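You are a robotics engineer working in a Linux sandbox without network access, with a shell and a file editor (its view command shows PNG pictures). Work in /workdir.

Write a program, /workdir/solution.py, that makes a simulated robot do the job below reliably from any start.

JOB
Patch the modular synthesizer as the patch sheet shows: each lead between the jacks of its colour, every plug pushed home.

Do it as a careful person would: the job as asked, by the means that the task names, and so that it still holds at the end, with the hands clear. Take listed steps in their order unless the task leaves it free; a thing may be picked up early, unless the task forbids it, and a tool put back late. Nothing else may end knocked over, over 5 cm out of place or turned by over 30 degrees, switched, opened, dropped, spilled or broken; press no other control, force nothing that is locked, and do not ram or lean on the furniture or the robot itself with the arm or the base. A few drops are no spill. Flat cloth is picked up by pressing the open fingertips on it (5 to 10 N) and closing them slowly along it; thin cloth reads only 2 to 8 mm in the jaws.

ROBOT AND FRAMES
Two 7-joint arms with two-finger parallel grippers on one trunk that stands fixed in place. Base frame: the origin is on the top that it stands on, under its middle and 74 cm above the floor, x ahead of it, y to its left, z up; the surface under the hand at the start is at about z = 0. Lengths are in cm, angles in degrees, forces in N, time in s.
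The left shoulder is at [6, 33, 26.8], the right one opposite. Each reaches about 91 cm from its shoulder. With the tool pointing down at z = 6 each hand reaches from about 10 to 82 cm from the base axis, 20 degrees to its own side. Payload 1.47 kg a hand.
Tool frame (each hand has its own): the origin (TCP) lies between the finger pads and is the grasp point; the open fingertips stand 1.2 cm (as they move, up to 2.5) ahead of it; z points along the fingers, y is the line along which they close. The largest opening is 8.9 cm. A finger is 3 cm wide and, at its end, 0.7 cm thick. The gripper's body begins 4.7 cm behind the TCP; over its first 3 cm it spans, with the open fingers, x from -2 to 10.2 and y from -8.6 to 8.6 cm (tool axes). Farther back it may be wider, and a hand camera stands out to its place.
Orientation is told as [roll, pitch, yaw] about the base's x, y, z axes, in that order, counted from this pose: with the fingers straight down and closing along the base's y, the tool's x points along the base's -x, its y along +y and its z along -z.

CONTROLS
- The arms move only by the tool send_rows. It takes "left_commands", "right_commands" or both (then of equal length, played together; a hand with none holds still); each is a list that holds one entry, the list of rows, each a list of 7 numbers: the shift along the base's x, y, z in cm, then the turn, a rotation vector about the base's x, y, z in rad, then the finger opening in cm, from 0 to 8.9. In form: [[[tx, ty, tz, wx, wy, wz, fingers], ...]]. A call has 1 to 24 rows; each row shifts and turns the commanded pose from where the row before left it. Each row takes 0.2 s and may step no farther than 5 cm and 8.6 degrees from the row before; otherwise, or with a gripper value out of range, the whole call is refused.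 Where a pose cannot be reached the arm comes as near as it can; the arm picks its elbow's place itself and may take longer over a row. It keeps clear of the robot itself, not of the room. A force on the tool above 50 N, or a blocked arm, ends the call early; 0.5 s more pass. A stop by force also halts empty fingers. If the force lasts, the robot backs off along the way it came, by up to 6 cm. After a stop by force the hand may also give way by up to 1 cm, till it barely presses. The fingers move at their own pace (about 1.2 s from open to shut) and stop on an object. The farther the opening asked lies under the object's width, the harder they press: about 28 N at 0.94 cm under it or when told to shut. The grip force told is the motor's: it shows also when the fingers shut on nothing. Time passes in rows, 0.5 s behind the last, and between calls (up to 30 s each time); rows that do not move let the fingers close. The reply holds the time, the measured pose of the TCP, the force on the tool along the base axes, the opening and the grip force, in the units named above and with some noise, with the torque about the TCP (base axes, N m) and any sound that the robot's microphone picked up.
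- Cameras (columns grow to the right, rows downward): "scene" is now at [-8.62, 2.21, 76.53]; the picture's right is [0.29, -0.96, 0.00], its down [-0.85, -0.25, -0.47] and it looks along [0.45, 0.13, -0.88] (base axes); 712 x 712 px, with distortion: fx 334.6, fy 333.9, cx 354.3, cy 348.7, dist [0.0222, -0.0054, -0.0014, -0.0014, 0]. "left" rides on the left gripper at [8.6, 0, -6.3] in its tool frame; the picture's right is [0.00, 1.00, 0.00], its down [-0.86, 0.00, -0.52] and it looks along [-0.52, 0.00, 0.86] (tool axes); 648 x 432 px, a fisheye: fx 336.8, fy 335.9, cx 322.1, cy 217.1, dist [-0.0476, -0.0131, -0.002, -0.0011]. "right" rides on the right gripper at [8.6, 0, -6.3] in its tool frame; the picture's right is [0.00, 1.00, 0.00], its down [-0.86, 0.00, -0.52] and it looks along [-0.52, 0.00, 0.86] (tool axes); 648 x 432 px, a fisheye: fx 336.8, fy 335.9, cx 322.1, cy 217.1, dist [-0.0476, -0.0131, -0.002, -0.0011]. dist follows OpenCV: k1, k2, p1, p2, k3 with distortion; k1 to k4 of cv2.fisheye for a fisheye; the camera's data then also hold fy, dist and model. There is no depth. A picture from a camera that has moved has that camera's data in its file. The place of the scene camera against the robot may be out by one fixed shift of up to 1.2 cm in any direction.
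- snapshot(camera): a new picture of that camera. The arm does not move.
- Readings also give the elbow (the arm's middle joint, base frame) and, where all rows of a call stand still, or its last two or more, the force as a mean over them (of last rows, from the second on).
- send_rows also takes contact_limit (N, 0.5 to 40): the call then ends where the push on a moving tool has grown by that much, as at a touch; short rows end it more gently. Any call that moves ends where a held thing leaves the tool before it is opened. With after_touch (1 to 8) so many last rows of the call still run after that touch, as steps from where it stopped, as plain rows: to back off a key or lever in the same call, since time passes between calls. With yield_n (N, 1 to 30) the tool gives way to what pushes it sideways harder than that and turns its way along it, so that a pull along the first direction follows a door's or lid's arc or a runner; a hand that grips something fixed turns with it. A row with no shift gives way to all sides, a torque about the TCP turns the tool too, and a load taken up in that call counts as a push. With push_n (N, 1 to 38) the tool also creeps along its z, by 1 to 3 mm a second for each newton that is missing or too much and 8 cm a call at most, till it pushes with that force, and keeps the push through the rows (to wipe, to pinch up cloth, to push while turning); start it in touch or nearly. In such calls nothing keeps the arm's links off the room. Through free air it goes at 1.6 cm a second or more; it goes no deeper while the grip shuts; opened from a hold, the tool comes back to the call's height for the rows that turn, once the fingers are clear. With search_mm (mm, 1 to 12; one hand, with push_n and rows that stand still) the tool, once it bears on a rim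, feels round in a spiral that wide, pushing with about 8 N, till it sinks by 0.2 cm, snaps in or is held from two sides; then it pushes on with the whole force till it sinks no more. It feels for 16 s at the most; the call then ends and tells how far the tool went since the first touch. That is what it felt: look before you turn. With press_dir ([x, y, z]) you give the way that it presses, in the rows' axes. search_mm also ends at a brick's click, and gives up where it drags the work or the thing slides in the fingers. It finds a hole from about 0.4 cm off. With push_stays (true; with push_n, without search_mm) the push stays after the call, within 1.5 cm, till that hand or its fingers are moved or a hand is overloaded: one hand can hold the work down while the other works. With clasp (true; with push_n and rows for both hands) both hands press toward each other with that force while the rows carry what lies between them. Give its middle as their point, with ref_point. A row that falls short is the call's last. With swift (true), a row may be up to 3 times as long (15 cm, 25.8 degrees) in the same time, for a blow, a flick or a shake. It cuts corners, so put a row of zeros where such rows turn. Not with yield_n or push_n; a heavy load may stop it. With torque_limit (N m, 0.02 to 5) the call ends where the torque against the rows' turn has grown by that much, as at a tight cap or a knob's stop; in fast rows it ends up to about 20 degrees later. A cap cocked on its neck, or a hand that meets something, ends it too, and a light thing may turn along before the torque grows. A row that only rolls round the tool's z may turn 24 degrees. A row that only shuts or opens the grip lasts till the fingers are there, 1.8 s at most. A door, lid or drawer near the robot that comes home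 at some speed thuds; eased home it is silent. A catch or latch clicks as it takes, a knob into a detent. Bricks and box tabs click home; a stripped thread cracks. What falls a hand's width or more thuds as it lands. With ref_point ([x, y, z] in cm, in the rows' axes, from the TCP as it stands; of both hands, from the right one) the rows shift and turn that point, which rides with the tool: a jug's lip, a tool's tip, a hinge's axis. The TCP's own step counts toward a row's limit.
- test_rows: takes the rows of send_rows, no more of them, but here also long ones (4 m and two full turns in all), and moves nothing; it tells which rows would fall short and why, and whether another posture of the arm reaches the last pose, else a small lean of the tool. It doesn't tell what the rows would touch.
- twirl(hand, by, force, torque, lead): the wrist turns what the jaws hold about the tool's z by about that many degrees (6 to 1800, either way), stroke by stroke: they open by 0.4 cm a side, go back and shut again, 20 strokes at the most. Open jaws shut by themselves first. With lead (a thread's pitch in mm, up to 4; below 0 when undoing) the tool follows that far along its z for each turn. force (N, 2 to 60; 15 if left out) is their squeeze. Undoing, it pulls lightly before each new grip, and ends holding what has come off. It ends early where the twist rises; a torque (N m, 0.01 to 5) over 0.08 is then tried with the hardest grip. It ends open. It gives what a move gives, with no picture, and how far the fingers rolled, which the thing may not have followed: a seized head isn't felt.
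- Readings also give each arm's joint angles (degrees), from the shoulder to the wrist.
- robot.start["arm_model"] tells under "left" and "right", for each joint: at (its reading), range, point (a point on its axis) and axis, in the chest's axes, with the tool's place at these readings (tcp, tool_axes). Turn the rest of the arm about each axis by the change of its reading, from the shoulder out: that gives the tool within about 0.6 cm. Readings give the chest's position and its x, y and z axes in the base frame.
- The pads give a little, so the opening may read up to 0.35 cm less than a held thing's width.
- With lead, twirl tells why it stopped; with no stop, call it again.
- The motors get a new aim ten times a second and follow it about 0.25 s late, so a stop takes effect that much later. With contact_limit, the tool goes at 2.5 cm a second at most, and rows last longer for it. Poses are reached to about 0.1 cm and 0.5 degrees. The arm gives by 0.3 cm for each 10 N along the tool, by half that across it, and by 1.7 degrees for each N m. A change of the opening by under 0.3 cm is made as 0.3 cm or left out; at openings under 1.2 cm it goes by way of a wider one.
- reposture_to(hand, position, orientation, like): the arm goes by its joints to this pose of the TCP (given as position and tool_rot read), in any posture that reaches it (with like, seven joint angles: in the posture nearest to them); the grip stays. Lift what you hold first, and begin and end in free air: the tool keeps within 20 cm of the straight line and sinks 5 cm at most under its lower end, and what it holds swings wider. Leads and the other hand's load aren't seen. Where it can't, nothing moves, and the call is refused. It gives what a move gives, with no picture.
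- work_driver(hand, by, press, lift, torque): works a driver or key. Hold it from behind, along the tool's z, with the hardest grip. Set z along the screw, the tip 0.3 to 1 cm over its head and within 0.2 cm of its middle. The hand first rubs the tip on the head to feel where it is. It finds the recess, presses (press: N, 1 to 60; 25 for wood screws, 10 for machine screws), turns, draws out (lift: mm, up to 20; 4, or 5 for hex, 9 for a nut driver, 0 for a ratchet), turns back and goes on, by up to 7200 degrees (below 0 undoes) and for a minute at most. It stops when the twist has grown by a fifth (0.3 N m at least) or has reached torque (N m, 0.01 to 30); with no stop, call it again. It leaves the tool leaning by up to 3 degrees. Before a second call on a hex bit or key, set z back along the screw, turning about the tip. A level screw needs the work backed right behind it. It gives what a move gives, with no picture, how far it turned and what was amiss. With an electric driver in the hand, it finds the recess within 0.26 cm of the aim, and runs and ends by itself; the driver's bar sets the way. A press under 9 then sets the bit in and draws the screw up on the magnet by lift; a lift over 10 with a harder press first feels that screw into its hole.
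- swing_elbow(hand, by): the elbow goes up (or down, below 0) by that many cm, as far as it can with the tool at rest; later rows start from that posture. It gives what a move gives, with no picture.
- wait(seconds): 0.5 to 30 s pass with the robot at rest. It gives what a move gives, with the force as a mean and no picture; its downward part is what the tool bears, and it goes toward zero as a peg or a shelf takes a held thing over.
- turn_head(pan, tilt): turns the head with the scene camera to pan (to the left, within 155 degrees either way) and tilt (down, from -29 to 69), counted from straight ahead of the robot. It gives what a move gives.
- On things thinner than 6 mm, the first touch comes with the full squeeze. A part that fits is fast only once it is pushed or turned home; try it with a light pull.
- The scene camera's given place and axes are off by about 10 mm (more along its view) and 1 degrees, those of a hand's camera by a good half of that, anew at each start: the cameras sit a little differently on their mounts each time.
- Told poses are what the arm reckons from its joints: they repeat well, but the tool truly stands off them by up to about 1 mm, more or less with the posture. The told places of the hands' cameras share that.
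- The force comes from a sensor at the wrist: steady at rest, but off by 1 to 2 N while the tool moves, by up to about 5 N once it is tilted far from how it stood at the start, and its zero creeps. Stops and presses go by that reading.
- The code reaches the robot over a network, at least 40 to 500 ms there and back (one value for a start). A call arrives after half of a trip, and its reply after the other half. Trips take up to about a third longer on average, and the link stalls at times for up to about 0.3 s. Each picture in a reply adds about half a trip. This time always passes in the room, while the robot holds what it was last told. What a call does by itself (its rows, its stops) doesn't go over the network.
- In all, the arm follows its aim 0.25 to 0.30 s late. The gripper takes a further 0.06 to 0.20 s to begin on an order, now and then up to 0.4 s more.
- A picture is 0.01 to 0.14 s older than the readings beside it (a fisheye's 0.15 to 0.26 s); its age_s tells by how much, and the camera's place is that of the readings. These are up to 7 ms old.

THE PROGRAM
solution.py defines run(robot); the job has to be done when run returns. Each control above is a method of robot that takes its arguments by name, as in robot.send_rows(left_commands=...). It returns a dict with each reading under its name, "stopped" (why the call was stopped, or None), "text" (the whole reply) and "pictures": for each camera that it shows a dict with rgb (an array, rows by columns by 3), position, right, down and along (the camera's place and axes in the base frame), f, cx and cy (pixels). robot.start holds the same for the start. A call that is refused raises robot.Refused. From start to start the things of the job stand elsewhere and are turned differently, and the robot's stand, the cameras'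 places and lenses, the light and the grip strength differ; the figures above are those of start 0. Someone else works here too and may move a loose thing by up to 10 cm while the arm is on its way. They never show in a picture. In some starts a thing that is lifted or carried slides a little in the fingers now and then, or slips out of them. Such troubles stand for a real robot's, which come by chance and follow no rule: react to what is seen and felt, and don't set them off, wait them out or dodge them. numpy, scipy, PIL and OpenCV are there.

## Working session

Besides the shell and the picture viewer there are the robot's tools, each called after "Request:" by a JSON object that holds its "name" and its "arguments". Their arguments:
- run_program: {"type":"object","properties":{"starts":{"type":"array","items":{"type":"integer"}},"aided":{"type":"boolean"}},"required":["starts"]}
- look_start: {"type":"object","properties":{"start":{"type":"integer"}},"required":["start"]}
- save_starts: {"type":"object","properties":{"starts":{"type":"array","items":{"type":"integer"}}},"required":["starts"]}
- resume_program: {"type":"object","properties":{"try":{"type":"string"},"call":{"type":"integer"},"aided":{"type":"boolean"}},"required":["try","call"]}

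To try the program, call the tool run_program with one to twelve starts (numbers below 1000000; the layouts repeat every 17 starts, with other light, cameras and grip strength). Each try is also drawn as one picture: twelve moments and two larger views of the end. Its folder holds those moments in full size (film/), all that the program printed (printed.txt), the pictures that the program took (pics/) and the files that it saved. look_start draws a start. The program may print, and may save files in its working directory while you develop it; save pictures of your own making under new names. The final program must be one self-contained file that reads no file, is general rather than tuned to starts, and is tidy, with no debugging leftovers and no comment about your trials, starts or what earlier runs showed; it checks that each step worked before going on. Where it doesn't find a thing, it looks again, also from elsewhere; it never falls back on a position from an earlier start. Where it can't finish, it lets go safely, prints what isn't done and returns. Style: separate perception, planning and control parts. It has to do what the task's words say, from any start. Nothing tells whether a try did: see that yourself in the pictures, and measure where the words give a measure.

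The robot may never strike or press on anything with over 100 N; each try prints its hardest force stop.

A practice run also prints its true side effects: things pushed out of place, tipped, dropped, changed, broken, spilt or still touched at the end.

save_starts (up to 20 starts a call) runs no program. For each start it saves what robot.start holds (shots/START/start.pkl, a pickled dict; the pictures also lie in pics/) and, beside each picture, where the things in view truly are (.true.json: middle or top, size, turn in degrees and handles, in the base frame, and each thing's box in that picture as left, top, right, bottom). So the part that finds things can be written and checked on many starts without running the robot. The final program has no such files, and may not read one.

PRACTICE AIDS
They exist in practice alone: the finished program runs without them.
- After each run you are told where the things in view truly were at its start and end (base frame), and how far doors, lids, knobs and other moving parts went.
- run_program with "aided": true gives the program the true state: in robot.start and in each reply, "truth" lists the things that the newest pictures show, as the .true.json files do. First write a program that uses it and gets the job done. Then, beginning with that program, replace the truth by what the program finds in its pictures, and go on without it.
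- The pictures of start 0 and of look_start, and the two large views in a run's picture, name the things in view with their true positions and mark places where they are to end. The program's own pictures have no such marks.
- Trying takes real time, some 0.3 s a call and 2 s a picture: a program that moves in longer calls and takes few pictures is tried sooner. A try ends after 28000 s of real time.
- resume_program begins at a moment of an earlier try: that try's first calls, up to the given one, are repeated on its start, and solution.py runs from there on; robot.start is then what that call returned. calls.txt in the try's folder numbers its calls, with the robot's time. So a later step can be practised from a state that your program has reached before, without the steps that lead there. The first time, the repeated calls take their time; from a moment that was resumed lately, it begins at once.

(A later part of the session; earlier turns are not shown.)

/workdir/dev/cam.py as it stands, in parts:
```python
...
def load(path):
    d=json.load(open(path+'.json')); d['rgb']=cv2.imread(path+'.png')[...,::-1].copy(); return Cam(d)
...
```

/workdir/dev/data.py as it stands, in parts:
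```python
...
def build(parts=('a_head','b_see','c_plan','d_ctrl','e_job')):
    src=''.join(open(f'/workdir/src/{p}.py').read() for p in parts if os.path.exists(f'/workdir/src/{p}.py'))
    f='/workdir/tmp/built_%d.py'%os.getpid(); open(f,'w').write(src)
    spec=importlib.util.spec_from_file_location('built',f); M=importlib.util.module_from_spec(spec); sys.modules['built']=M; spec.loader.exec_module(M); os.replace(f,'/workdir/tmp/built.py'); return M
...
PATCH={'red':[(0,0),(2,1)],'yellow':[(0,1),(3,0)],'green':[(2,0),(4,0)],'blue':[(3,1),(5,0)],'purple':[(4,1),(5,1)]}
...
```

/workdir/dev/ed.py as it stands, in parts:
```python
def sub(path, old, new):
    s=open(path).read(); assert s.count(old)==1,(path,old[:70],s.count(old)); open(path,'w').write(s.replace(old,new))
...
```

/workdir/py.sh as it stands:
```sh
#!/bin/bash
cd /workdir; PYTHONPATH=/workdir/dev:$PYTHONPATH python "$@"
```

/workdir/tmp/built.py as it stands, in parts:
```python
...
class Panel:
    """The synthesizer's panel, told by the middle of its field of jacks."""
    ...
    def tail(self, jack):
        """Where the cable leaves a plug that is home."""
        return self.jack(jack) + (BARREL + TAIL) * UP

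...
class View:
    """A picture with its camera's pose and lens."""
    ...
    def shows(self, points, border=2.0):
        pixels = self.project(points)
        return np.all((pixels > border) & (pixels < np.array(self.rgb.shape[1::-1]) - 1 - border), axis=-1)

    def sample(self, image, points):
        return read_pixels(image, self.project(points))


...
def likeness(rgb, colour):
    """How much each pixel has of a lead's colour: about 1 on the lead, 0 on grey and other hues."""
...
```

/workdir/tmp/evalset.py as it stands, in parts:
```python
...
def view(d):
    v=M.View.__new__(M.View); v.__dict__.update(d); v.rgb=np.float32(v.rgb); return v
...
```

```bash
cd /workdir; cat > tmp/trv.py <<'EOF'
import sys,pickle,time,itertools,numpy as np,cv2
from data import *
M=build(); np.set_printoptions(precision=1,suppress=True,linewidth=200)
def mk(d):
    v=M.View.__new__(M.View); v.__dict__.update(d); v.rgb=np.float32(d['rgb']); return v
def trace(views,colour,tails,cell=0.35,keep=600,pre=6000,bend=1.0):
    UP,CABLE,blurred=M.UP,M.CABLE,M.blurred
    images = [np.minimum(M.likeness(blurred(view.rgb, 0.7), colour) / 0.8, 1.0) for view in views]
    misses = [1.0 - (blurred(image, 1.0) + blurred(cv2.dilate(image, np.ones((3, 3))), 1.5)) / 2 for image in images]
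    bends = np.unique(np.multiply.outer((0.3, 0.6), list(itertools.product((-1, 0, 1), repeat=3))).reshape(-1, 3), axis=0)
    curves, costs = np.array([[tails[0] - UP, tails[0]]]), np.zeros((1, 1))
    for remaining in range(CABLE - 1, -1, -1):
        last = curves[:, -1:] - curves[:, -2:-1]
        steps = (last + bends) / np.linalg.norm(last + bends, axis=2, keepdims=True)
        ends = curves[:, -1:] + steps
        too_far = np.maximum(np.linalg.norm(ends - tails[1], axis=2) - remaining, 0.0)
        costs = costs + bend*((steps - last) ** 2).sum(axis=2) + 5.0 * too_far
        costs += sum(np.where(view.shows(ends), view.sample(miss, ends), 0.7) for view, miss in zip(views, misses))
        best, ends = np.argsort(costs.ravel())[:pre], ends.reshape(-1, 3)
        distinct = np.unique(np.round(ends[best] / cell) @ [1.0, 1e3, 1e6], return_index=True)[1]
        best = best[np.sort(distinct)[:keep]]
        curves = np.concatenate([curves[best // len(bends)], ends[best, None]], axis=1)
        costs = costs.ravel()[best, None]
    return curves[0, 1:], costs[0, 0]
if __name__=='__main__':
    D=pickle.load(open('tmp/insp.pkl','rb')); part=int(sys.argv[1]); res={}
    for i,o in enumerate(D):
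        if i%2!=part: continue
        vs=[mk(v) for v in o['views']]; panel=M.Panel(*o['panel'])
        for c in o['colours']:
            tails=np.array([panel.tail(j) for j in PATCH[c]])
            res[i,c]=[trace(vs,c,tails),trace(vs,c,tails[::-1]),trace(vs,c,tails,0.35,1800,30000)]
    pickle.dump(res,open(f'tmp/trv{part}.pkl','wb'))
EOF
time (OMP_NUM_THREADS=1 ./py.sh tmp/trv.py 0 & OMP_NUM_THREADS=1 ./py.sh tmp/trv.py 1; wait)
cat > tmp/trv2.py <<'EOF'
import pickle,numpy as np
D=pickle.load(open('tmp/insp.pkl','rb')); res={**pickle.load(open('tmp/trv0.pkl','rb')),**pickle.load(open('tmp/trv1.pkl','rb'))}
from scipy.spatial.distance import cdist
for (i,c),r in sorted(res.items()):
    gaps=[np.linalg.norm(p[:,:2]-[6,33],axis=1).min() for p,_ in r]; b=np.argmin([x[1] for x in r])
    dev=[max(cdist(p,r[b][0]).min(1).max(),cdist(p,r[b][0]).min(0).max()) for p,_ in r]
    if max(dev)>1.5 or r[b][1]>45: print(i,D[i]['run'],D[i]['k'],c,'cost',[round(x[1],1) for x in r],'gap',np.round(gaps,1),'dev',np.round(dev,1))
print(np.percentile([min(x[1] for x in r) for r in res.values()],[10,50,90]))
EOF
./py.sh tmp/trv2.py
```

```text
Still running in the background as job /tmp/bash_jobs.1000/75b687d30950 (pid 9318).
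```

```bash
cd /workdir; cat > tmp/tk.py <<'EOF'
import sys,glob,pickle,numpy as np
np.set_printoptions(precision=2,suppress=True,linewidth=250)
yaws=[]; T=[]
for run in sorted(glob.glob('runs/02[47]*')+glob.glob('runs/037*')):
    try: log=pickle.load(open(run+'/log.pkl','rb')); notes=pickle.load(open(run+'/notes.pkl','rb'))
    except Exception: continue
    seen=set(); taken=set()
    for n in notes:
        if n['name']=='close_on':
            _,hand,colour,plug=n['args']; way=np.array(plug[2]); d=[l[2] for l in log[:n['n0']+1] if 'left_position' in l[2]][-1]; r=d[hand+'_tool_rot']
            if abs(way[2])<0.05:
                if colour not in seen: yaws.append((round(r[2]),round(r[1])))
                else: print('re-pick',run,colour,r)
                seen.add(colour)
            elif way[2]>-0.9999:
                h=np.array([np.cos(np.radians(r[2])),np.sin(np.radians(r[2])),0]); s=np.array([-h[1],h[0],0])
                x=(np.degrees(np.arctan2(-way@h,-way[2])),way@s)
                if colour not in taken and not ('037' in run and colour in open(run+'/printed.txt').readline()): T.append(x)
                else: print('re-take',run,colour,hand,np.array(x),r)
                taken.add(colour)
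print(sorted(y for y,p in yaws)); print(sorted(set(p for y,p in yaws))); T=np.array(T); print(len(T),np.percentile(T[:,0],[0,2,10,50,90,98,100]),np.percentile(np.abs(T[:,1]),[50,90,98,100]))
EOF
./py.sh tmp/tk.py; cat /tmp/bash_jobs.1000/75b687d30950/std*
```

```text
re-take runs/024_start59 red right [-19.54  -0.4 ] [-0.2, -52.4, 125.1]
re-pick runs/027_start73 purple [0.1, 59.9, -100.0]
re-pick runs/027_start73 purple [-0.4, 60.1, -122.4]
re-pick runs/027_start73 purple [-0.2, 59.8, -108.2]
re-pick runs/027_start73 purple [0.0, 59.8, -153.3]
re-take runs/037_start0 blue left [-3.48  0.03] [-0.1, -36.5, -125.0]
re-take runs/037_start0 blue right [ 7.1  -0.57] [0.3, -32.0, 95.1]
re-take runs/037_start0 blue right [-6.83 -0.58] [0.1, -39.8, 125.2]
re-take runs/037_start0 yellow right [-2.69 -0.01] [-0.2, -35.4, 125.0]
re-pick runs/037_start0 red [0.0, 54.0, 164.9]
re-take runs/037_start0 red right [ 7.07 -0.56] [0.2, -31.6, 94.9]
re-take runs/037_start0 red right [-27.79  -0.37] [-0.4, -60.7, 125.0]
re-pick runs/037_start0 yellow [0.5, 54.1, 74.4]
re-take runs/037_start0 yellow left [7.77 0.61] [-0.1, -31.2, -110.0]
re-take runs/037_start0 yellow left [10.39  0.26] [0.0, -28.4, -95.1]
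re-take runs/037_start1 purple left [1.81 0.05] [-0.2, -33.1, -124.9]
re-take runs/037_start1 purple left [-5.75  0.38] [-0.4, -38.4, -125.0]
re-take runs/037_start1 blue left [-1.23  0.03] [-0.2, -34.0, -125.1]
re-take runs/037_start1 blue right [0.15 0.59] [0.0, -32.8, 140.0]
re-take runs/037_start1 blue right [2.21 0.08] [-0.3, -32.8, 125.1]
re-take runs/037_start1 green left [-0.39  0.05] [-0.1, -33.2, -124.8]
re-take runs/037_start1 green right [10.95 -0.45] [-0.1, -27.7, 95.1]
re-pick runs/037_start10 blue [-0.5, 60.0, -17.4]
re-take runs/037_start10 blue left [-6.17  0.03] [-0.2, -39.2, -124.8]
re-take runs/037_start10 blue right [ 2.31 -0.64] [0.1, -32.6, 109.9]
re-take runs/037_start10 blue right [ 2.26 -0.6 ] [0.0, -33.0, 94.8]
re-take runs/037_start10 yellow right [-0.5  -0.03] [0.0, -33.1, 125.4]
re-take runs/037_start10 yellow right [5.25 0.09] [0.4, -33.0, 124.9]
re-pick runs/037_start10 blue [-0.3, 60.2, 136.6]
re-take runs/037_start10 blue right [-27.94   0.6 ] [-0.6, -60.9, 125.6]
re-take runs/037_start10 blue left [-2.6   0.72] [0.1, -35.4, -94.9]
re-take runs/037_start10 blue left [-14.48  -0.08] [0.1, -47.6, -125.0]
re-take runs/037_start10 green left [-4.81  0.04] [-0.2, -37.7, -125.0]
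re-take runs/037_start10 green right [1.72 0.59] [0.0, -33.3, 140.2]
re-take runs/037_start12 blue left [-0.49  0.05] [-0.3, -33.3, -125.0]
re-take runs/037_start12 blue left [-15.62   0.42] [0.5, -48.9, -125.6]
re-take runs/037_start12 blue left [-32.92   0.34] [-0.5, -65.8, -124.4]
re-take runs/037_start12 red right [ 3.76 -0.03] [0.2, -33.1, 125.3]
re-take runs/037_start12 red right [ 8.81 -0.76] [0.2, -30.1, 95.0]
re-take runs/037_start12 red right [ 1.71 -0.6 ] [0.2, -32.8, 95.1]
re-pick runs/037_start12 green [4.4, 58.7, 5.9]
re-pick runs/037_start12 green [0.3, 60.0, -10.8]
re-pick runs/037_start12 green [-0.5, 60.0, -10.7]
re-pick runs/037_start12 green [2.8, 53.1, 4.6]
re-pick runs/037_start12 green [0.5, 53.8, 2.6]
re-pick runs/037_start12 green [0.1, 54.1, -11.0]
re-pick runs/037_start12 green [0.1, 54.1, -11.0]
re-pick runs/037_start12 green [0.2, 50.0, 2.0]
re-pick runs/037_start12 green [0.6, 49.8, 2.4]
re-pick runs/037_start12 green [0.4, 50.1, -10.4]
re-pick runs/037_start12 green [0.2, 49.8, -10.2]
re-take runs/037_start12 red left [-41.     0.58] [0.2, -73.9, -110.2]
re-take runs/037_start12 red left [4.7  0.85] [0.1, -32.9, -110.0]
re-pick runs/037_start12 green [-0.4, 60.2, -10.4]
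re-take runs/037_start12 green left [4.52 0.01] [-0.1, -33.2, -125.0]
re-take runs/037_start12 green left [-20.67   0.1 ] [0.0, -53.7, -125.0]
re-take runs/037_start13 purple left [1.02 0.03] [-0.2, -32.9, -124.9]
re-take runs/037_start13 purple right [7.28 0.56] [0.1, -31.8, 124.8]
re-take runs/037_start13 red right [-1.97 -0.01] [-0.2, -35.0, 125.2]
re-take runs/037_start13 red right [-24.69  -0.3 ] [0.5, -57.1, 124.7]
re-pick runs/037_start13 green [-0.1, 53.9, -61.3]
re-take runs/037_start13 green left [-2.74  0.05] [0.0, -36.1, -125.1]
re-take runs/037_start13 green right [ 9.86 -0.42] [-0.1, -29.2, 125.0]
re-pick runs/037_start13 purple [0.6, 60.4, -71.6]
re-take runs/037_start13 purple left [10.57 -0.71] [0.4, -28.5, -125.0]
re-take runs/037_start13 purple left [ 2.61 -0.02] [0.0, -32.8, -125.2]
re-take runs/037_start13 purple right [-8.93 -0.43] [0.0, -41.8, 125.3]
re-take runs/037_start15 yellow right [-1.69 -0.02] [0.3, -34.5, 125.0]
re-take runs/037_start15 red right [ 0.53 -0.04] [0.3, -32.7, 124.9]
re-take runs/037_start15 red right [-20.59  -0.37] [-0.4, -53.7, 125.4]
re-take runs/037_start15 green right [ 9.93 -0.74] [0.1, -29.1, 94.9]
re-take runs/037_start15 green right [ 1.77 -0.7 ] [0.2, -32.7, 94.7]
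re-take runs/037_start15 green right [ 1.57 -0.65] [-0.2, -33.1, 124.8]
re-pick runs/037_start15 blue [0.3, 54.3, -138.8]
re-take runs/037_start2 purple left [4.16 0.06] [-0.1, -32.7, -124.7]
re-take runs/037_start2 blue left [0.96 0.03] [0.0, -32.7, -125.0]
re-take runs/037_start2 yellow right [-1.19 -0.03] [-0.4, -34.1, 125.5]
re-pick runs/037_start2 purple [-0.2, 0.0, 105.4]
re-take runs/037_start2 purple left [-29.93   0.41] [-0.1, -63.0, -125.2]
re-take runs/037_start2 purple right [10.18  0.59] [0.2, -29.0, 140.0]
re-pick runs/037_start2 blue [-0.1, 59.9, -77.6]
re-take runs/037_start2 blue left [-26.56  -0.17] [0.0, -59.4, -125.1]
re-take runs/037_start3 purple left [-0.03  0.04] [0.0, -33.1, -125.2]
re-pick runs/037_start3 yellow [0.1, 30.0, 176.8]
re-take runs/037_start3 green left [-4.02  0.1 ] [0.3, -36.9, -125.0]
re-pick runs/037_start3 purple [-0.7, 60.0, -0.8]
re-take runs/037_start3 purple left [-31.51  -0.39] [-0.4, -64.4, -124.8]
re-take runs/037_start3 purple right [ 2.69 -0.62] [0.2, -32.8, 95.2]
re-pick runs/037_start3 yellow [0.1, 30.1, 156.4]
re-take runs/037_start3 yellow left [-20.21   0.49] [0.2, -53.5, -124.9]
re-take runs/037_start3 yellow right [ 7.02 -0.49] [0.3, -32.0, 95.1]
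re-pick runs/037_start3 red [0.4, 60.1, -58.0]
re-pick runs/037_start3 green [0.6, 60.0, 118.6]
re-take runs/037_start3 green right [6.86 0.5 ] [-0.1, -32.2, 110.0]
re-take runs/037_start4 blue left [-0.93  0.04] [0.1, -33.7, -125.2]
re-take runs/037_start4 yellow right [ 5.27 -0.05] [0.2, -33.0, 109.8]
re-take runs/037_start4 red right [ 2.9  -0.05] [-0.2, -33.2, 110.3]
re-pick runs/037_start4 green [-0.6, 53.7, 1.4]
re-pick runs/037_start4 green [-0.4, 60.0, -19.2]
re-pick runs/037_start4 blue [0.6, 60.1, -87.5]
re-take runs/037_start4 blue left [-22.24   0.46] [0.4, -55.2, -125.3]
re-take runs/037_start4 blue right [ 5.5  -0.65] [0.1, -33.0, 124.9]
re-pick runs/037_start4 red [0.1, 60.0, 90.3]
re-pick runs/037_start4 red [0.1, 59.9, 87.7]
re-take runs/037_start4 red left [ 3.09 -0.5 ] [0.3, -33.1, -125.2]
re-take runs/037_start4 red left [-34.01   0.02] [-0.3, -66.9, -124.7]
re-pick runs/037_start4 green [0.3, 0.1, 122.1]
re-take runs/037_start5 purple left [-0.61  0.03] [0.2, -33.6, -125.1]
re-take runs/037_start5 yellow right [ 2.85 -0.03] [-0.3, -33.1, 125.4]
re-take runs/037_start5 yellow right [0.31 0.07] [-0.1, -32.6, 125.2]
re-take runs/037_start5 red right [-0.54 -0.02] [0.1, -33.5, 124.9]
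re-take runs/037_start5 red right [-13.98  -0.6 ] [-0.2, -47.3, 125.2]
re-take runs/037_start5 red right [ 7.42 -0.63] [-0.2, -31.8, 125.2]
re-pick runs/037_start5 red [-0.4, 60.1, -77.6]
re-pick runs/037_start7 purple [0.4, 59.8, -13.3]
re-pick runs/037_start7 purple [-0.6, 60.0, -61.5]
re-take runs/037_start7 purple left [-2.29  0.03] [0.1, -35.3, -125.3]
re-take runs/037_start7 purple right [-0.48 -0.61] [-0.5, -33.4, 125.0]
re-take runs/037_start7 blue left [3.68 0.05] [0.1, -33.3, -125.1]
re-take runs/037_start7 yellow right [ 1.78 -0.03] [0.0, -32.9, 124.8]
re-take runs/037_start7 yellow left [10.59  0.48] [-0.5, -28.5, -110.0]
re-take runs/037_start7 yellow left [-1.59  0.59] [0.2, -34.5, -125.0]
re-pick runs/037_start7 blue [0.4, 60.2, 129.7]
re-take runs/037_start7 blue left [-23.     0.56] [-0.1, -55.8, -124.8]
re-take runs/037_start7 blue left [-37.17   0.2 ] [-0.3, -69.6, -124.5]
re-take runs/037_start8 purple left [1.48 0.04] [0.4, -32.9, -125.1]
re-take runs/037_start8 blue left [2.47 0.04] [0.0, -32.9, -124.8]
re-take runs/037_start8 red right [-0.69 -0.01] [0.2, -33.5, 125.0]
re-take runs/037_start8 red right [-11.99   0.06] [0.2, -45.0, 124.7]
re-take runs/037_start8 green right [ 2.59 -0.62] [-0.1, -33.2, 95.1]
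re-take runs/037_start8 green right [-23.83  -0.62] [0.2, -56.4, 94.7]
re-pick runs/037_start8 blue [0.4, 30.0, 110.1]
re-take runs/037_start8 blue left [11.27  0.44] [0.1, -28.0, -110.3]
re-take runs/037_start8 blue right [-13.9   -0.59] [0.2, -46.6, 124.8]
[-10, -10, -9, -9, -9, -9, -8, -8, -8, -8, -8, -7, -5, -5, -4, -4, -4, -1, -1, -1, -1, -1, -1, 0, 0, 0, 0, 0, 0, 0, 0, 0, 0, 0, 0, 0, 0, 0, 0, 0, 0, 0, 0, 0, 0, 0, 0, 0, 0, 0, 0, 0, 0, 0, 0, 0, 0, 0, 0, 0, 0, 0, 0, 0, 0, 0, 0, 0, 0, 0, 0, 0, 0, 1, 1, 1, 1, 1, 1, 1, 1, 1, 1, 1, 1, 1, 1, 1, 1, 1, 1, 1, 1, 1, 1, 1, 1, 1, 1, 1, 1, 1, 1, 1, 1, 2, 2, 2, 2, 2, 2, 2, 2, 2, 2, 2, 2, 2, 2, 3, 3, 3, 3, 3, 3, 3, 3, 3, 3, 3, 3, 3, 3, 3, 3, 3, 3, 4, 4, 4, 4, 4, 4, 4, 7]
[54, 58, 60]
107 [-4.67 -4.36 -3.43  0.02  4.19  6.03  8.96] [0.04 0.05 0.06 0.07]
```

```bash
cat /tmp/bash_jobs.1000/75b687d30950/std*
```

```text
real	14m27.810s
user	26m37.817s
sys	0m23.658s
0 runs/037_start0 0 purple cost [np.float64(51.7), np.float64(50.1), np.float64(50.1)] gap [22.7 22.7 22.7] dev [2.4 0.  3.2]
1 runs/037_start0 1 blue cost [np.float64(39.2), np.float64(36.8), np.float64(35.4)] gap [20.6 17.4 17.4] dev [4.1 0.9 0. ]
1 runs/037_start0 1 green cost [np.float64(47.0), np.float64(45.8), np.float64(47.0)] gap [14.8 14.9 14.8] dev [0.9 0.  0.9]
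1 runs/037_start0 1 purple cost [np.float64(53.4), np.float64(52.8), np.float64(53.4)] gap [22.9 22.6 22.9] dev [2.3 0.  2.3]
2 runs/037_start1 0 blue cost [np.float64(45.0), np.float64(44.1), np.float64(44.1)] gap [10.4 10.4 10.4] dev [1.9 2.  0. ]
2 runs/037_start1 0 purple cost [np.float64(53.6), np.float64(56.0), np.float64(53.0)] gap [13.7 13.6 13.5] dev [0.8 2.4 0. ]
3 runs/037_start1 1 blue cost [np.float64(49.4), np.float64(46.6), np.float64(43.1)] gap [10.4 11.6 10.4] dev [6.2 3.2 0. ]
3 runs/037_start1 1 purple cost [np.float64(48.3), np.float64(47.5), np.float64(47.6)] gap [13.6 13.8 13.8] dev [9.5 0.  1.5]
4 runs/037_start1 2 blue cost [np.float64(47.8), np.float64(48.0), np.float64(50.3)] gap [10.4 11.6 10.4] dev [0.  7.  2.3]
4 runs/037_start1 2 purple cost [np.float64(46.5), np.float64(46.5), np.float64(46.6)] gap [13.7 13.6 13.7] dev [0.  2.4 1.9]
5 runs/037_start1 3 blue cost [np.float64(48.7), np.float64(51.4), np.float64(50.2)] gap [10.4 11.6 10.4] dev [0.  8.9 0.7]
5 runs/037_start1 3 purple cost [np.float64(45.4), np.float64(48.0), np.float64(45.4)] gap [13.7 13.5 13.7] dev [0.  2.5 0. ]
6 runs/037_start1 4 blue cost [np.float64(44.8), np.float64(50.0), np.float64(45.5)] gap [10.4 11.7 10.4] dev [0.  7.5 0.5]
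6 runs/037_start1 4 purple cost [np.float64(47.1), np.float64(46.9), np.float64(47.1)] gap [13.7 13.6 13.7] dev [2.3 0.  2.3]
7 runs/037_start10 0 purple cost [np.float64(48.1), np.float64(52.1), np.float64(46.0)] gap [19.5 23.3 22.9] dev [5.  6.8 0. ]
7 runs/037_start10 0 yellow cost [np.float64(26.8), np.float64(25.9), np.float64(26.8)] gap [15.9 16.1 15.9] dev [1.9 0.  1.9]
8 runs/037_start10 1 purple cost [np.float64(50.0), np.float64(48.1), np.float64(46.8)] gap [22.9 23.5 23. ] dev [3.2 4.2 0. ]
8 runs/037_start10 1 yellow cost [np.float64(26.3), np.float64(26.7), np.float64(26.3)] gap [15.9 15.9 15.9] dev [0.  1.9 0. ]
9 runs/037_start12 0 blue cost [np.float64(68.6), np.float64(69.6), np.float64(67.8)] gap [28.2 28.2 28.2] dev [2.9 9.4 0. ]
9 runs/037_start12 0 purple cost [np.float64(59.1), np.float64(65.2), np.float64(60.5)] gap [33.3 33.6 33.3] dev [0.  6.5 0.9]
9 runs/037_start12 0 yellow cost [np.float64(29.1), np.float64(28.1), np.float64(29.1)] gap [12.5 12.6 12.5] dev [1.5 0.  1.5]
10 runs/037_start12 1 blue cost [np.float64(63.5), np.float64(67.1), np.float64(62.9)] gap [28.3 28.2 28.3] dev [0.9 4.8 0. ]
10 runs/037_start12 1 purple cost [np.float64(68.1), np.float64(66.1), np.float64(65.4)] gap [33.7 33.6 33.4] dev [4.4 1.7 0. ]
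12 runs/037_start13 1 blue cost [np.float64(36.8), np.float64(37.0), np.float64(36.8)] gap [13.8 13.9 13.8] dev [0.  1.7 0. ]
13 runs/037_start13 2 blue cost [np.float64(33.0), np.float64(40.4), np.float64(33.0)] gap [13.9 13.9 13.9] dev [0.  1.6 0. ]
15 runs/037_start15 0 purple cost [np.float64(47.0), np.float64(46.5), np.float64(47.0)] gap [21.7 21.7 21.7] dev [2.3 0.  2.3]
16 runs/037_start15 1 purple cost [np.float64(41.6), np.float64(51.3), np.float64(40.4)] gap [21.3 20.4 20.7] dev [4.3 4.  0. ]
17 runs/037_start2 0 green cost [np.float64(47.8), np.float64(45.5), np.float64(47.8)] gap [7.3 7.2 7.3] dev [0.5 0.  0.5]
18 runs/037_start2 1 green cost [np.float64(47.1), np.float64(47.1), np.float64(47.1)] gap [13.7 13.1 13.7] dev [5.1 0.  5.1]
19 runs/037_start2 2 blue cost [np.float64(37.1), np.float64(30.9), np.float64(32.9)] gap [7.  6.9 7. ] dev [4.1 0.  1.4]
19 runs/037_start2 2 green cost [np.float64(57.1), np.float64(52.5), np.float64(55.4)] gap [11.7 11.8 11.9] dev [4.7 0.  3.2]
20 runs/037_start2 3 blue cost [np.float64(35.4), np.float64(28.6), np.float64(37.2)] gap [9.2 6.7 9.2] dev [4.3 0.  4.3]
20 runs/037_start2 3 green cost [np.float64(54.9), np.float64(50.3), np.float64(54.9)] gap [11.7 11.9 11.7] dev [4.3 0.  5. ]
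22 runs/037_start3 1 blue cost [np.float64(30.5), np.float64(57.6), np.float64(30.5)] gap [18.4 20.9 18.4] dev [0.  8.3 0. ]
22 runs/037_start3 1 purple cost [np.float64(47.8), np.float64(39.2), np.float64(44.1)] gap [23.9 23.4 23.3] dev [2.4 0.  2.6]
23 runs/037_start4 0 yellow cost [np.float64(12.0), np.float64(12.1), np.float64(12.0)] gap [7.5 7.5 7.5] dev [0.  1.9 0. ]
24 runs/037_start4 1 purple cost [np.float64(37.9), np.float64(47.3), np.float64(37.9)] gap [20.1 21.4 20.1] dev [0.  7.4 0. ]
25 runs/037_start4 2 purple cost [np.float64(45.4), np.float64(43.6), np.float64(40.0)] gap [18.4 22.5 18.4] dev [2.9 7.8 0. ]
26 runs/037_start5 0 blue cost [np.float64(42.7), np.float64(43.7), np.float64(42.7)] gap [14.7 15.2 14.7] dev [0.  3.8 0. ]
26 runs/037_start5 0 purple cost [np.float64(59.9), np.float64(66.0), np.float64(59.9)] gap [17.5 17.5 17.5] dev [3.4 3.6 0. ]
27 runs/037_start5 1 blue cost [np.float64(39.2), np.float64(35.2), np.float64(40.4)] gap [14.7 15.1 14.7] dev [2.4 0.  2.9]
27 runs/037_start5 1 purple cost [np.float64(61.2), np.float64(62.1), np.float64(61.2)] gap [17.4 17.4 17.4] dev [0.  0.8 0. ]
27 runs/037_start5 1 yellow cost [np.float64(21.9), np.float64(21.4), np.float64(21.9)] gap [8.1 8.1 8.1] dev [1.6 0.  1.6]
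28 runs/037_start5 2 blue cost [np.float64(33.4), np.float64(31.2), np.float64(35.4)] gap [ 9.3 10.   9.7] dev [2.8 0.  3.4]
28 runs/037_start5 2 purple cost [np.float64(54.1), np.float64(55.6), np.float64(54.1)] gap [11. 11. 11.] dev [0.  1.1 0. ]
29 runs/037_start5 3 blue cost [np.float64(33.2), np.float64(27.8), np.float64(33.8)] gap [ 9.8 10.  10. ] dev [3.8 0.  1.2]
29 runs/037_start5 3 purple cost [np.float64(60.5), np.float64(61.5), np.float64(61.5)] gap [11.3 11.1 11.3] dev [0.  5.1 2.7]
30 runs/037_start7 0 purple cost [np.float64(55.9), np.float64(59.6), np.float64(55.8)] gap [19.1 20.6 19.2] dev [4.4 4.7 0. ]
31 runs/037_start7 1 blue cost [np.float64(44.1), np.float64(38.9), np.float64(40.6)] gap [17.3 17.1 17. ] dev [9.6 0.  2.1]
31 runs/037_start7 1 green cost [np.float64(42.2), np.float64(39.9), np.float64(42.8)] gap [19.  17.2 19. ] dev [5.5 0.  5.5]
31 runs/037_start7 1 purple cost [np.float64(83.0), np.float64(90.6), np.float64(82.3)] gap [20.4 20.5 20.4] dev [2.  3.3 0. ]
32 runs/037_start8 0 purple cost [np.float64(50.1), np.float64(57.1), np.float64(46.6)] gap [20.2 22.7 20.2] dev [1.9 7.5 0. ]
33 runs/037_start8 1 purple cost [np.float64(48.0), np.float64(57.3), np.float64(47.4)] gap [20.3 22.8 20.3] dev [0.5 7.9 0. ]
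34 runs/033_start74 0 purple cost [np.float64(69.7), np.float64(64.0), np.float64(69.3)] gap [15.3 15.5 15.1] dev [2.9 0.  3.2]
35 runs/033_start74 1 purple cost [np.float64(65.1), np.float64(65.5), np.float64(65.1)] gap [13.  15.1 13. ] dev [0.  3.5 0. ]
36 runs/033_start74 2 purple cost [np.float64(60.4), np.float64(60.6), np.float64(63.4)] gap [15.1 15.5 15.3] dev [0.  9.5 1.1]
37 runs/034_start70 0 purple cost [np.float64(67.8), np.float64(65.9), np.float64(68.4)] gap [13.1 12.7 13.1] dev [3.2 0.  3.2]
38 runs/034_start70 1 blue cost [np.float64(40.8), np.float64(56.2), np.float64(40.8)] gap [ 8.5 10.6  8.5] dev [0.  8.4 0. ]
38 runs/034_start70 1 purple cost [np.float64(70.7), np.float64(66.5), np.float64(68.5)] gap [13.1 13.3 13.1] dev [2.6 0.  2.6]
38 runs/034_start70 1 red cost [np.float64(38.1), np.float64(55.6), np.float64(38.1)] gap [8.3 9.  8.3] dev [0.  7.9 0. ]
39 runs/034_start70 2 blue cost [np.float64(41.3), np.float64(57.2), np.float64(41.3)] gap [ 8.4 10.7  8.4] dev [0.  8.5 0. ]
39 runs/034_start70 2 purple cost [np.float64(68.7), np.float64(66.4), np.float64(68.7)] gap [12.9 12.9 12.9] dev [2.4 0.  2.4]
39 runs/034_start70 2 red cost [np.float64(42.8), np.float64(54.8), np.float64(42.8)] gap [8.7 8.9 8.7] dev [0.  8.1 0. ]
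40 runs/034_start70 3 purple cost [np.float64(66.9), np.float64(66.8), np.float64(65.8)] gap [13.1 13.  13.1] dev [1.4 0.6 0. ]
40 runs/034_start70 3 red cost [np.float64(42.1), np.float64(56.6), np.float64(42.1)] gap [8.9 9.2 8.9] dev [0.  7.8 0. ]
41 runs/034_start70 4 purple cost [np.float64(64.9), np.float64(64.6), np.float64(65.8)] gap [13.1 13.  13.1] dev [3.4 0.  3.2]
41 runs/034_start70 4 red cost [np.float64(40.2), np.float64(50.8), np.float64(41.4)] gap [8.5 9.2 8.9] dev [0.  7.6 0.9]
42 runs/034_start70 5 purple cost [np.float64(67.5), np.float64(60.2), np.float64(67.4)] gap [11.3 13.1 13.2] dev [2.4 0.  3.8]
42 runs/034_start70 5 red cost [np.float64(42.7), np.float64(56.2), np.float64(42.7)] gap [9.6 8.9 9.6] dev [0.  7.8 0. ]
43 runs/034_start70 6 blue cost [np.float64(36.9), np.float64(57.6), np.float64(36.9)] gap [ 8.6 10.7  8.6] dev [0.  8.6 0. ]
43 runs/034_start70 6 purple cost [np.float64(65.0), np.float64(61.3), np.float64(65.0)] gap [13.1 13.2 13.1] dev [3.7 0.  3.7]
43 runs/034_start70 6 red cost [np.float64(42.7), np.float64(54.4), np.float64(42.3)] gap [9.6 9.3 9.2] dev [1.  7.2 0. ]
44 runs/035_start70 0 purple cost [np.float64(70.7), np.float64(69.2), np.float64(71.2)] gap [13.1 13.  13.1] dev [2.3 0.  6.4]
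45 runs/035_start70 1 purple cost [np.float64(65.9), np.float64(58.9), np.float64(66.6)] gap [13.1 13.2 13.1] dev [3.3 0.  3.3]
46 runs/036_start52 0 blue cost [np.float64(42.5), np.float64(54.9), np.float64(42.5)] gap [ 8.8 11.7  8.8] dev [0.  6.1 0. ]
46 runs/036_start52 0 purple cost [np.float64(67.0), np.float64(69.1), np.float64(67.9)] gap [13.7 13.5 13.8] dev [0.  3.2 3.4]
47 runs/036_start52 1 blue cost [np.float64(44.8), np.float64(41.2), np.float64(44.2)] gap [9.4 9.1 9.5] dev [2.2 0.  2.9]
47 runs/036_start52 1 green cost [np.float64(45.1), np.float64(42.7), np.float64(45.1)] gap [14.7 14.6 14.7] dev [5.5 0.  5.5]
47 runs/036_start52 1 purple cost [np.float64(64.3), np.float64(64.5), np.float64(62.7)] gap [13.8 13.7 13.8] dev [1.4 1.5 0. ]
48 runs/036_start52 2 blue cost [np.float64(44.8), np.float64(54.3), np.float64(45.1)] gap [ 9.4 11.6  9.3] dev [0.  7.4 0.7]
48 runs/036_start52 2 green cost [np.float64(50.0), np.float64(45.6), np.float64(48.9)] gap [14.8 14.  14.8] dev [5.2 0.  5.2]
48 runs/036_start52 2 purple cost [np.float64(62.0), np.float64(59.8), np.float64(60.6)] gap [13.8 13.7 13.7] dev [2.1 0.  1.3]
49 runs/036_start52 3 purple cost [np.float64(63.2), np.float64(63.8), np.float64(62.5)] gap [13.8 13.6 13.3] dev [3.3 2.  0. ]
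[19.88925646 35.16810764 59.89024906]
```

```bash
cd /workdir; cp -r src tmp/src_before_align; cat dev/ed.py; cat dev/hangs.py; cat > tmp/errs.py <<'EOF'
import sys,glob,pickle,collections,re
C=collections.defaultdict(collections.Counter)
for run in sys.argv[1:]:
    try: notes=pickle.load(open(run+'/notes.pkl','rb'))
    except Exception: continue
    for n in notes:
        if n['name'] in('pick','unplug','take_other_end','let_go','lay_down','insert','draw_back','inspect','survey'):
            C[n['name']][re.sub('red|green|blue|yellow|purple|left|right|\d+','*',n.get('error','ok'))[:90]]+=1
for k,c in C.items():
    print(k)
    for e,m in c.most_common(): print('   ',m,e)
EOF
python tmp/errs.py runs/037*
```

```text
def sub(path, old, new):
    s=open(path).read(); assert s.count(old)==1,(path,old[:70],s.count(old)); open(path,'w').write(s.replace(old,new))
def between(path, start, end, new):
    s=open(path).read(); assert s.count(start)==1,(path,start,s.count(start)); i=s.index(start); j=s.index(end,i+1) if end else len(s); open(path,'w').write(s[:i]+new+s[j:])
A,B,C,D,E_='/workdir/src/a_head.py','/workdir/src/b_see.py','/workdir/src/c_plan.py','/workdir/src/d_ctrl.py','/workdir/src/e_job.py'
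import sys,pickle,glob,numpy as np
np.set_printoptions(precision=1,suppress=True,linewidth=220)
for run in sys.argv[1:]:
    log=pickle.load(open(run+'/log.pkl','rb')); notes=pickle.load(open(run+'/notes.pkl','rb'))
    print(run); last=None
    for i,n in enumerate(notes):
        if n['name']!='take_other_end': continue
        s=[m for m in notes[i:] if m['name']=='sight' and n['n0']<=m['n0']<=n['n1']]
        if not s: continue
        s=s[0]; holder,colour=n['args'][1:3]
        d=[d for k,kw,d in log[:s['n0']+1] if 'left_position' in d][-1]
        T=[t for k,kw,e in log[s['n0']+1:s['n1']+1] if k=='snapshot' for t in e.get('truth',[]) if t['name']==colour+' plug']
        T=[t for t in T if t['centre'][2]<40]
        g=s['held'][holder]
        print(' ',n['n0'],colour,holder,np.array(d[holder+'_position']),np.array(d[holder+'_tool_rot'])[2],'grip',None if g is None else (g[1][[0,2]],round(np.degrees(np.arctan2(g[2][0],g[2][2])))),
          'pred',s['args'][3][1],'true',np.array(T[-1]['centre']) if T else None,'seen',(s['out'][1],s['out'][2]) if 'out' in s else None,(n.get('error') or 'ok')[8:45])
survey
    12 ok
pick
    81 ok
    21 Mishap('the * lead lies out of reach')
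    14 Mishap('the * hand missed the * plug')
    14 Mishap('the * hand did not get where it should')
    4 Mishap('the * lead was not found')
    2 Mishap('the * plug is not where it was')
    1 Mishap('stopped in row * (* hand): the force on the tool passed its limit at * N (the read
    1 Mishap('nothing was felt under the * plug')
    1 Mishap('the * plug does not show between the fingers')
take_other_end
    113 ok
    83 Mishap('no place was found to hold the lead up')
    67 Mishap('the * hand cannot get at the free * plug')
    66 Mishap('the free * plug does not show hanging still')
    25 Mishap('the * hand did not get where it should')
    7 Mishap('the plug slipped out of the * hand')
    2 Mishap('the * hand missed the * plug')
insert
    103 ok
    23 Mishap('the pin did not find its jack')
    20 Mishap('the plug slipped out of the * hand')
    7 Mishap('the * hand missed the * plug')
    5 Mishap('the jacks do not show where they were')
    5 Mishap('the * hand cannot get the * plug to its jack')
    2 Mishap('injected')
    2 Mishap('the * plug did not snap in')
    1 Mishap('the * plug does not sit well in the * hand')
    1 Mishap('the panel does not show')
let_go
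    37 ok
lay_down
    31 ok
    2 Mishap('the plug slipped out of the * hand')
    2 Mishap('the * hand did not get where it should')
inspect
    34 ok
unplug
    14 ok
    1 Mishap('the panel does not show')
    1 Mishap('the * hand did not get where it should')
draw_back
    6 ok
    3 Mishap('the * hand did not get the * cable by itself')
    2 Mishap("stopped in row * (* hand): the force on the tool changed by as much as was asked; /workdir/tmp/errs.py:8: SyntaxWarning: invalid escape sequence '\d'
  C[n['name']][re.sub('red|green|blue|yellow|purple|left|right|\d+','*',n.get('error','ok'))[:90]]+=1
```

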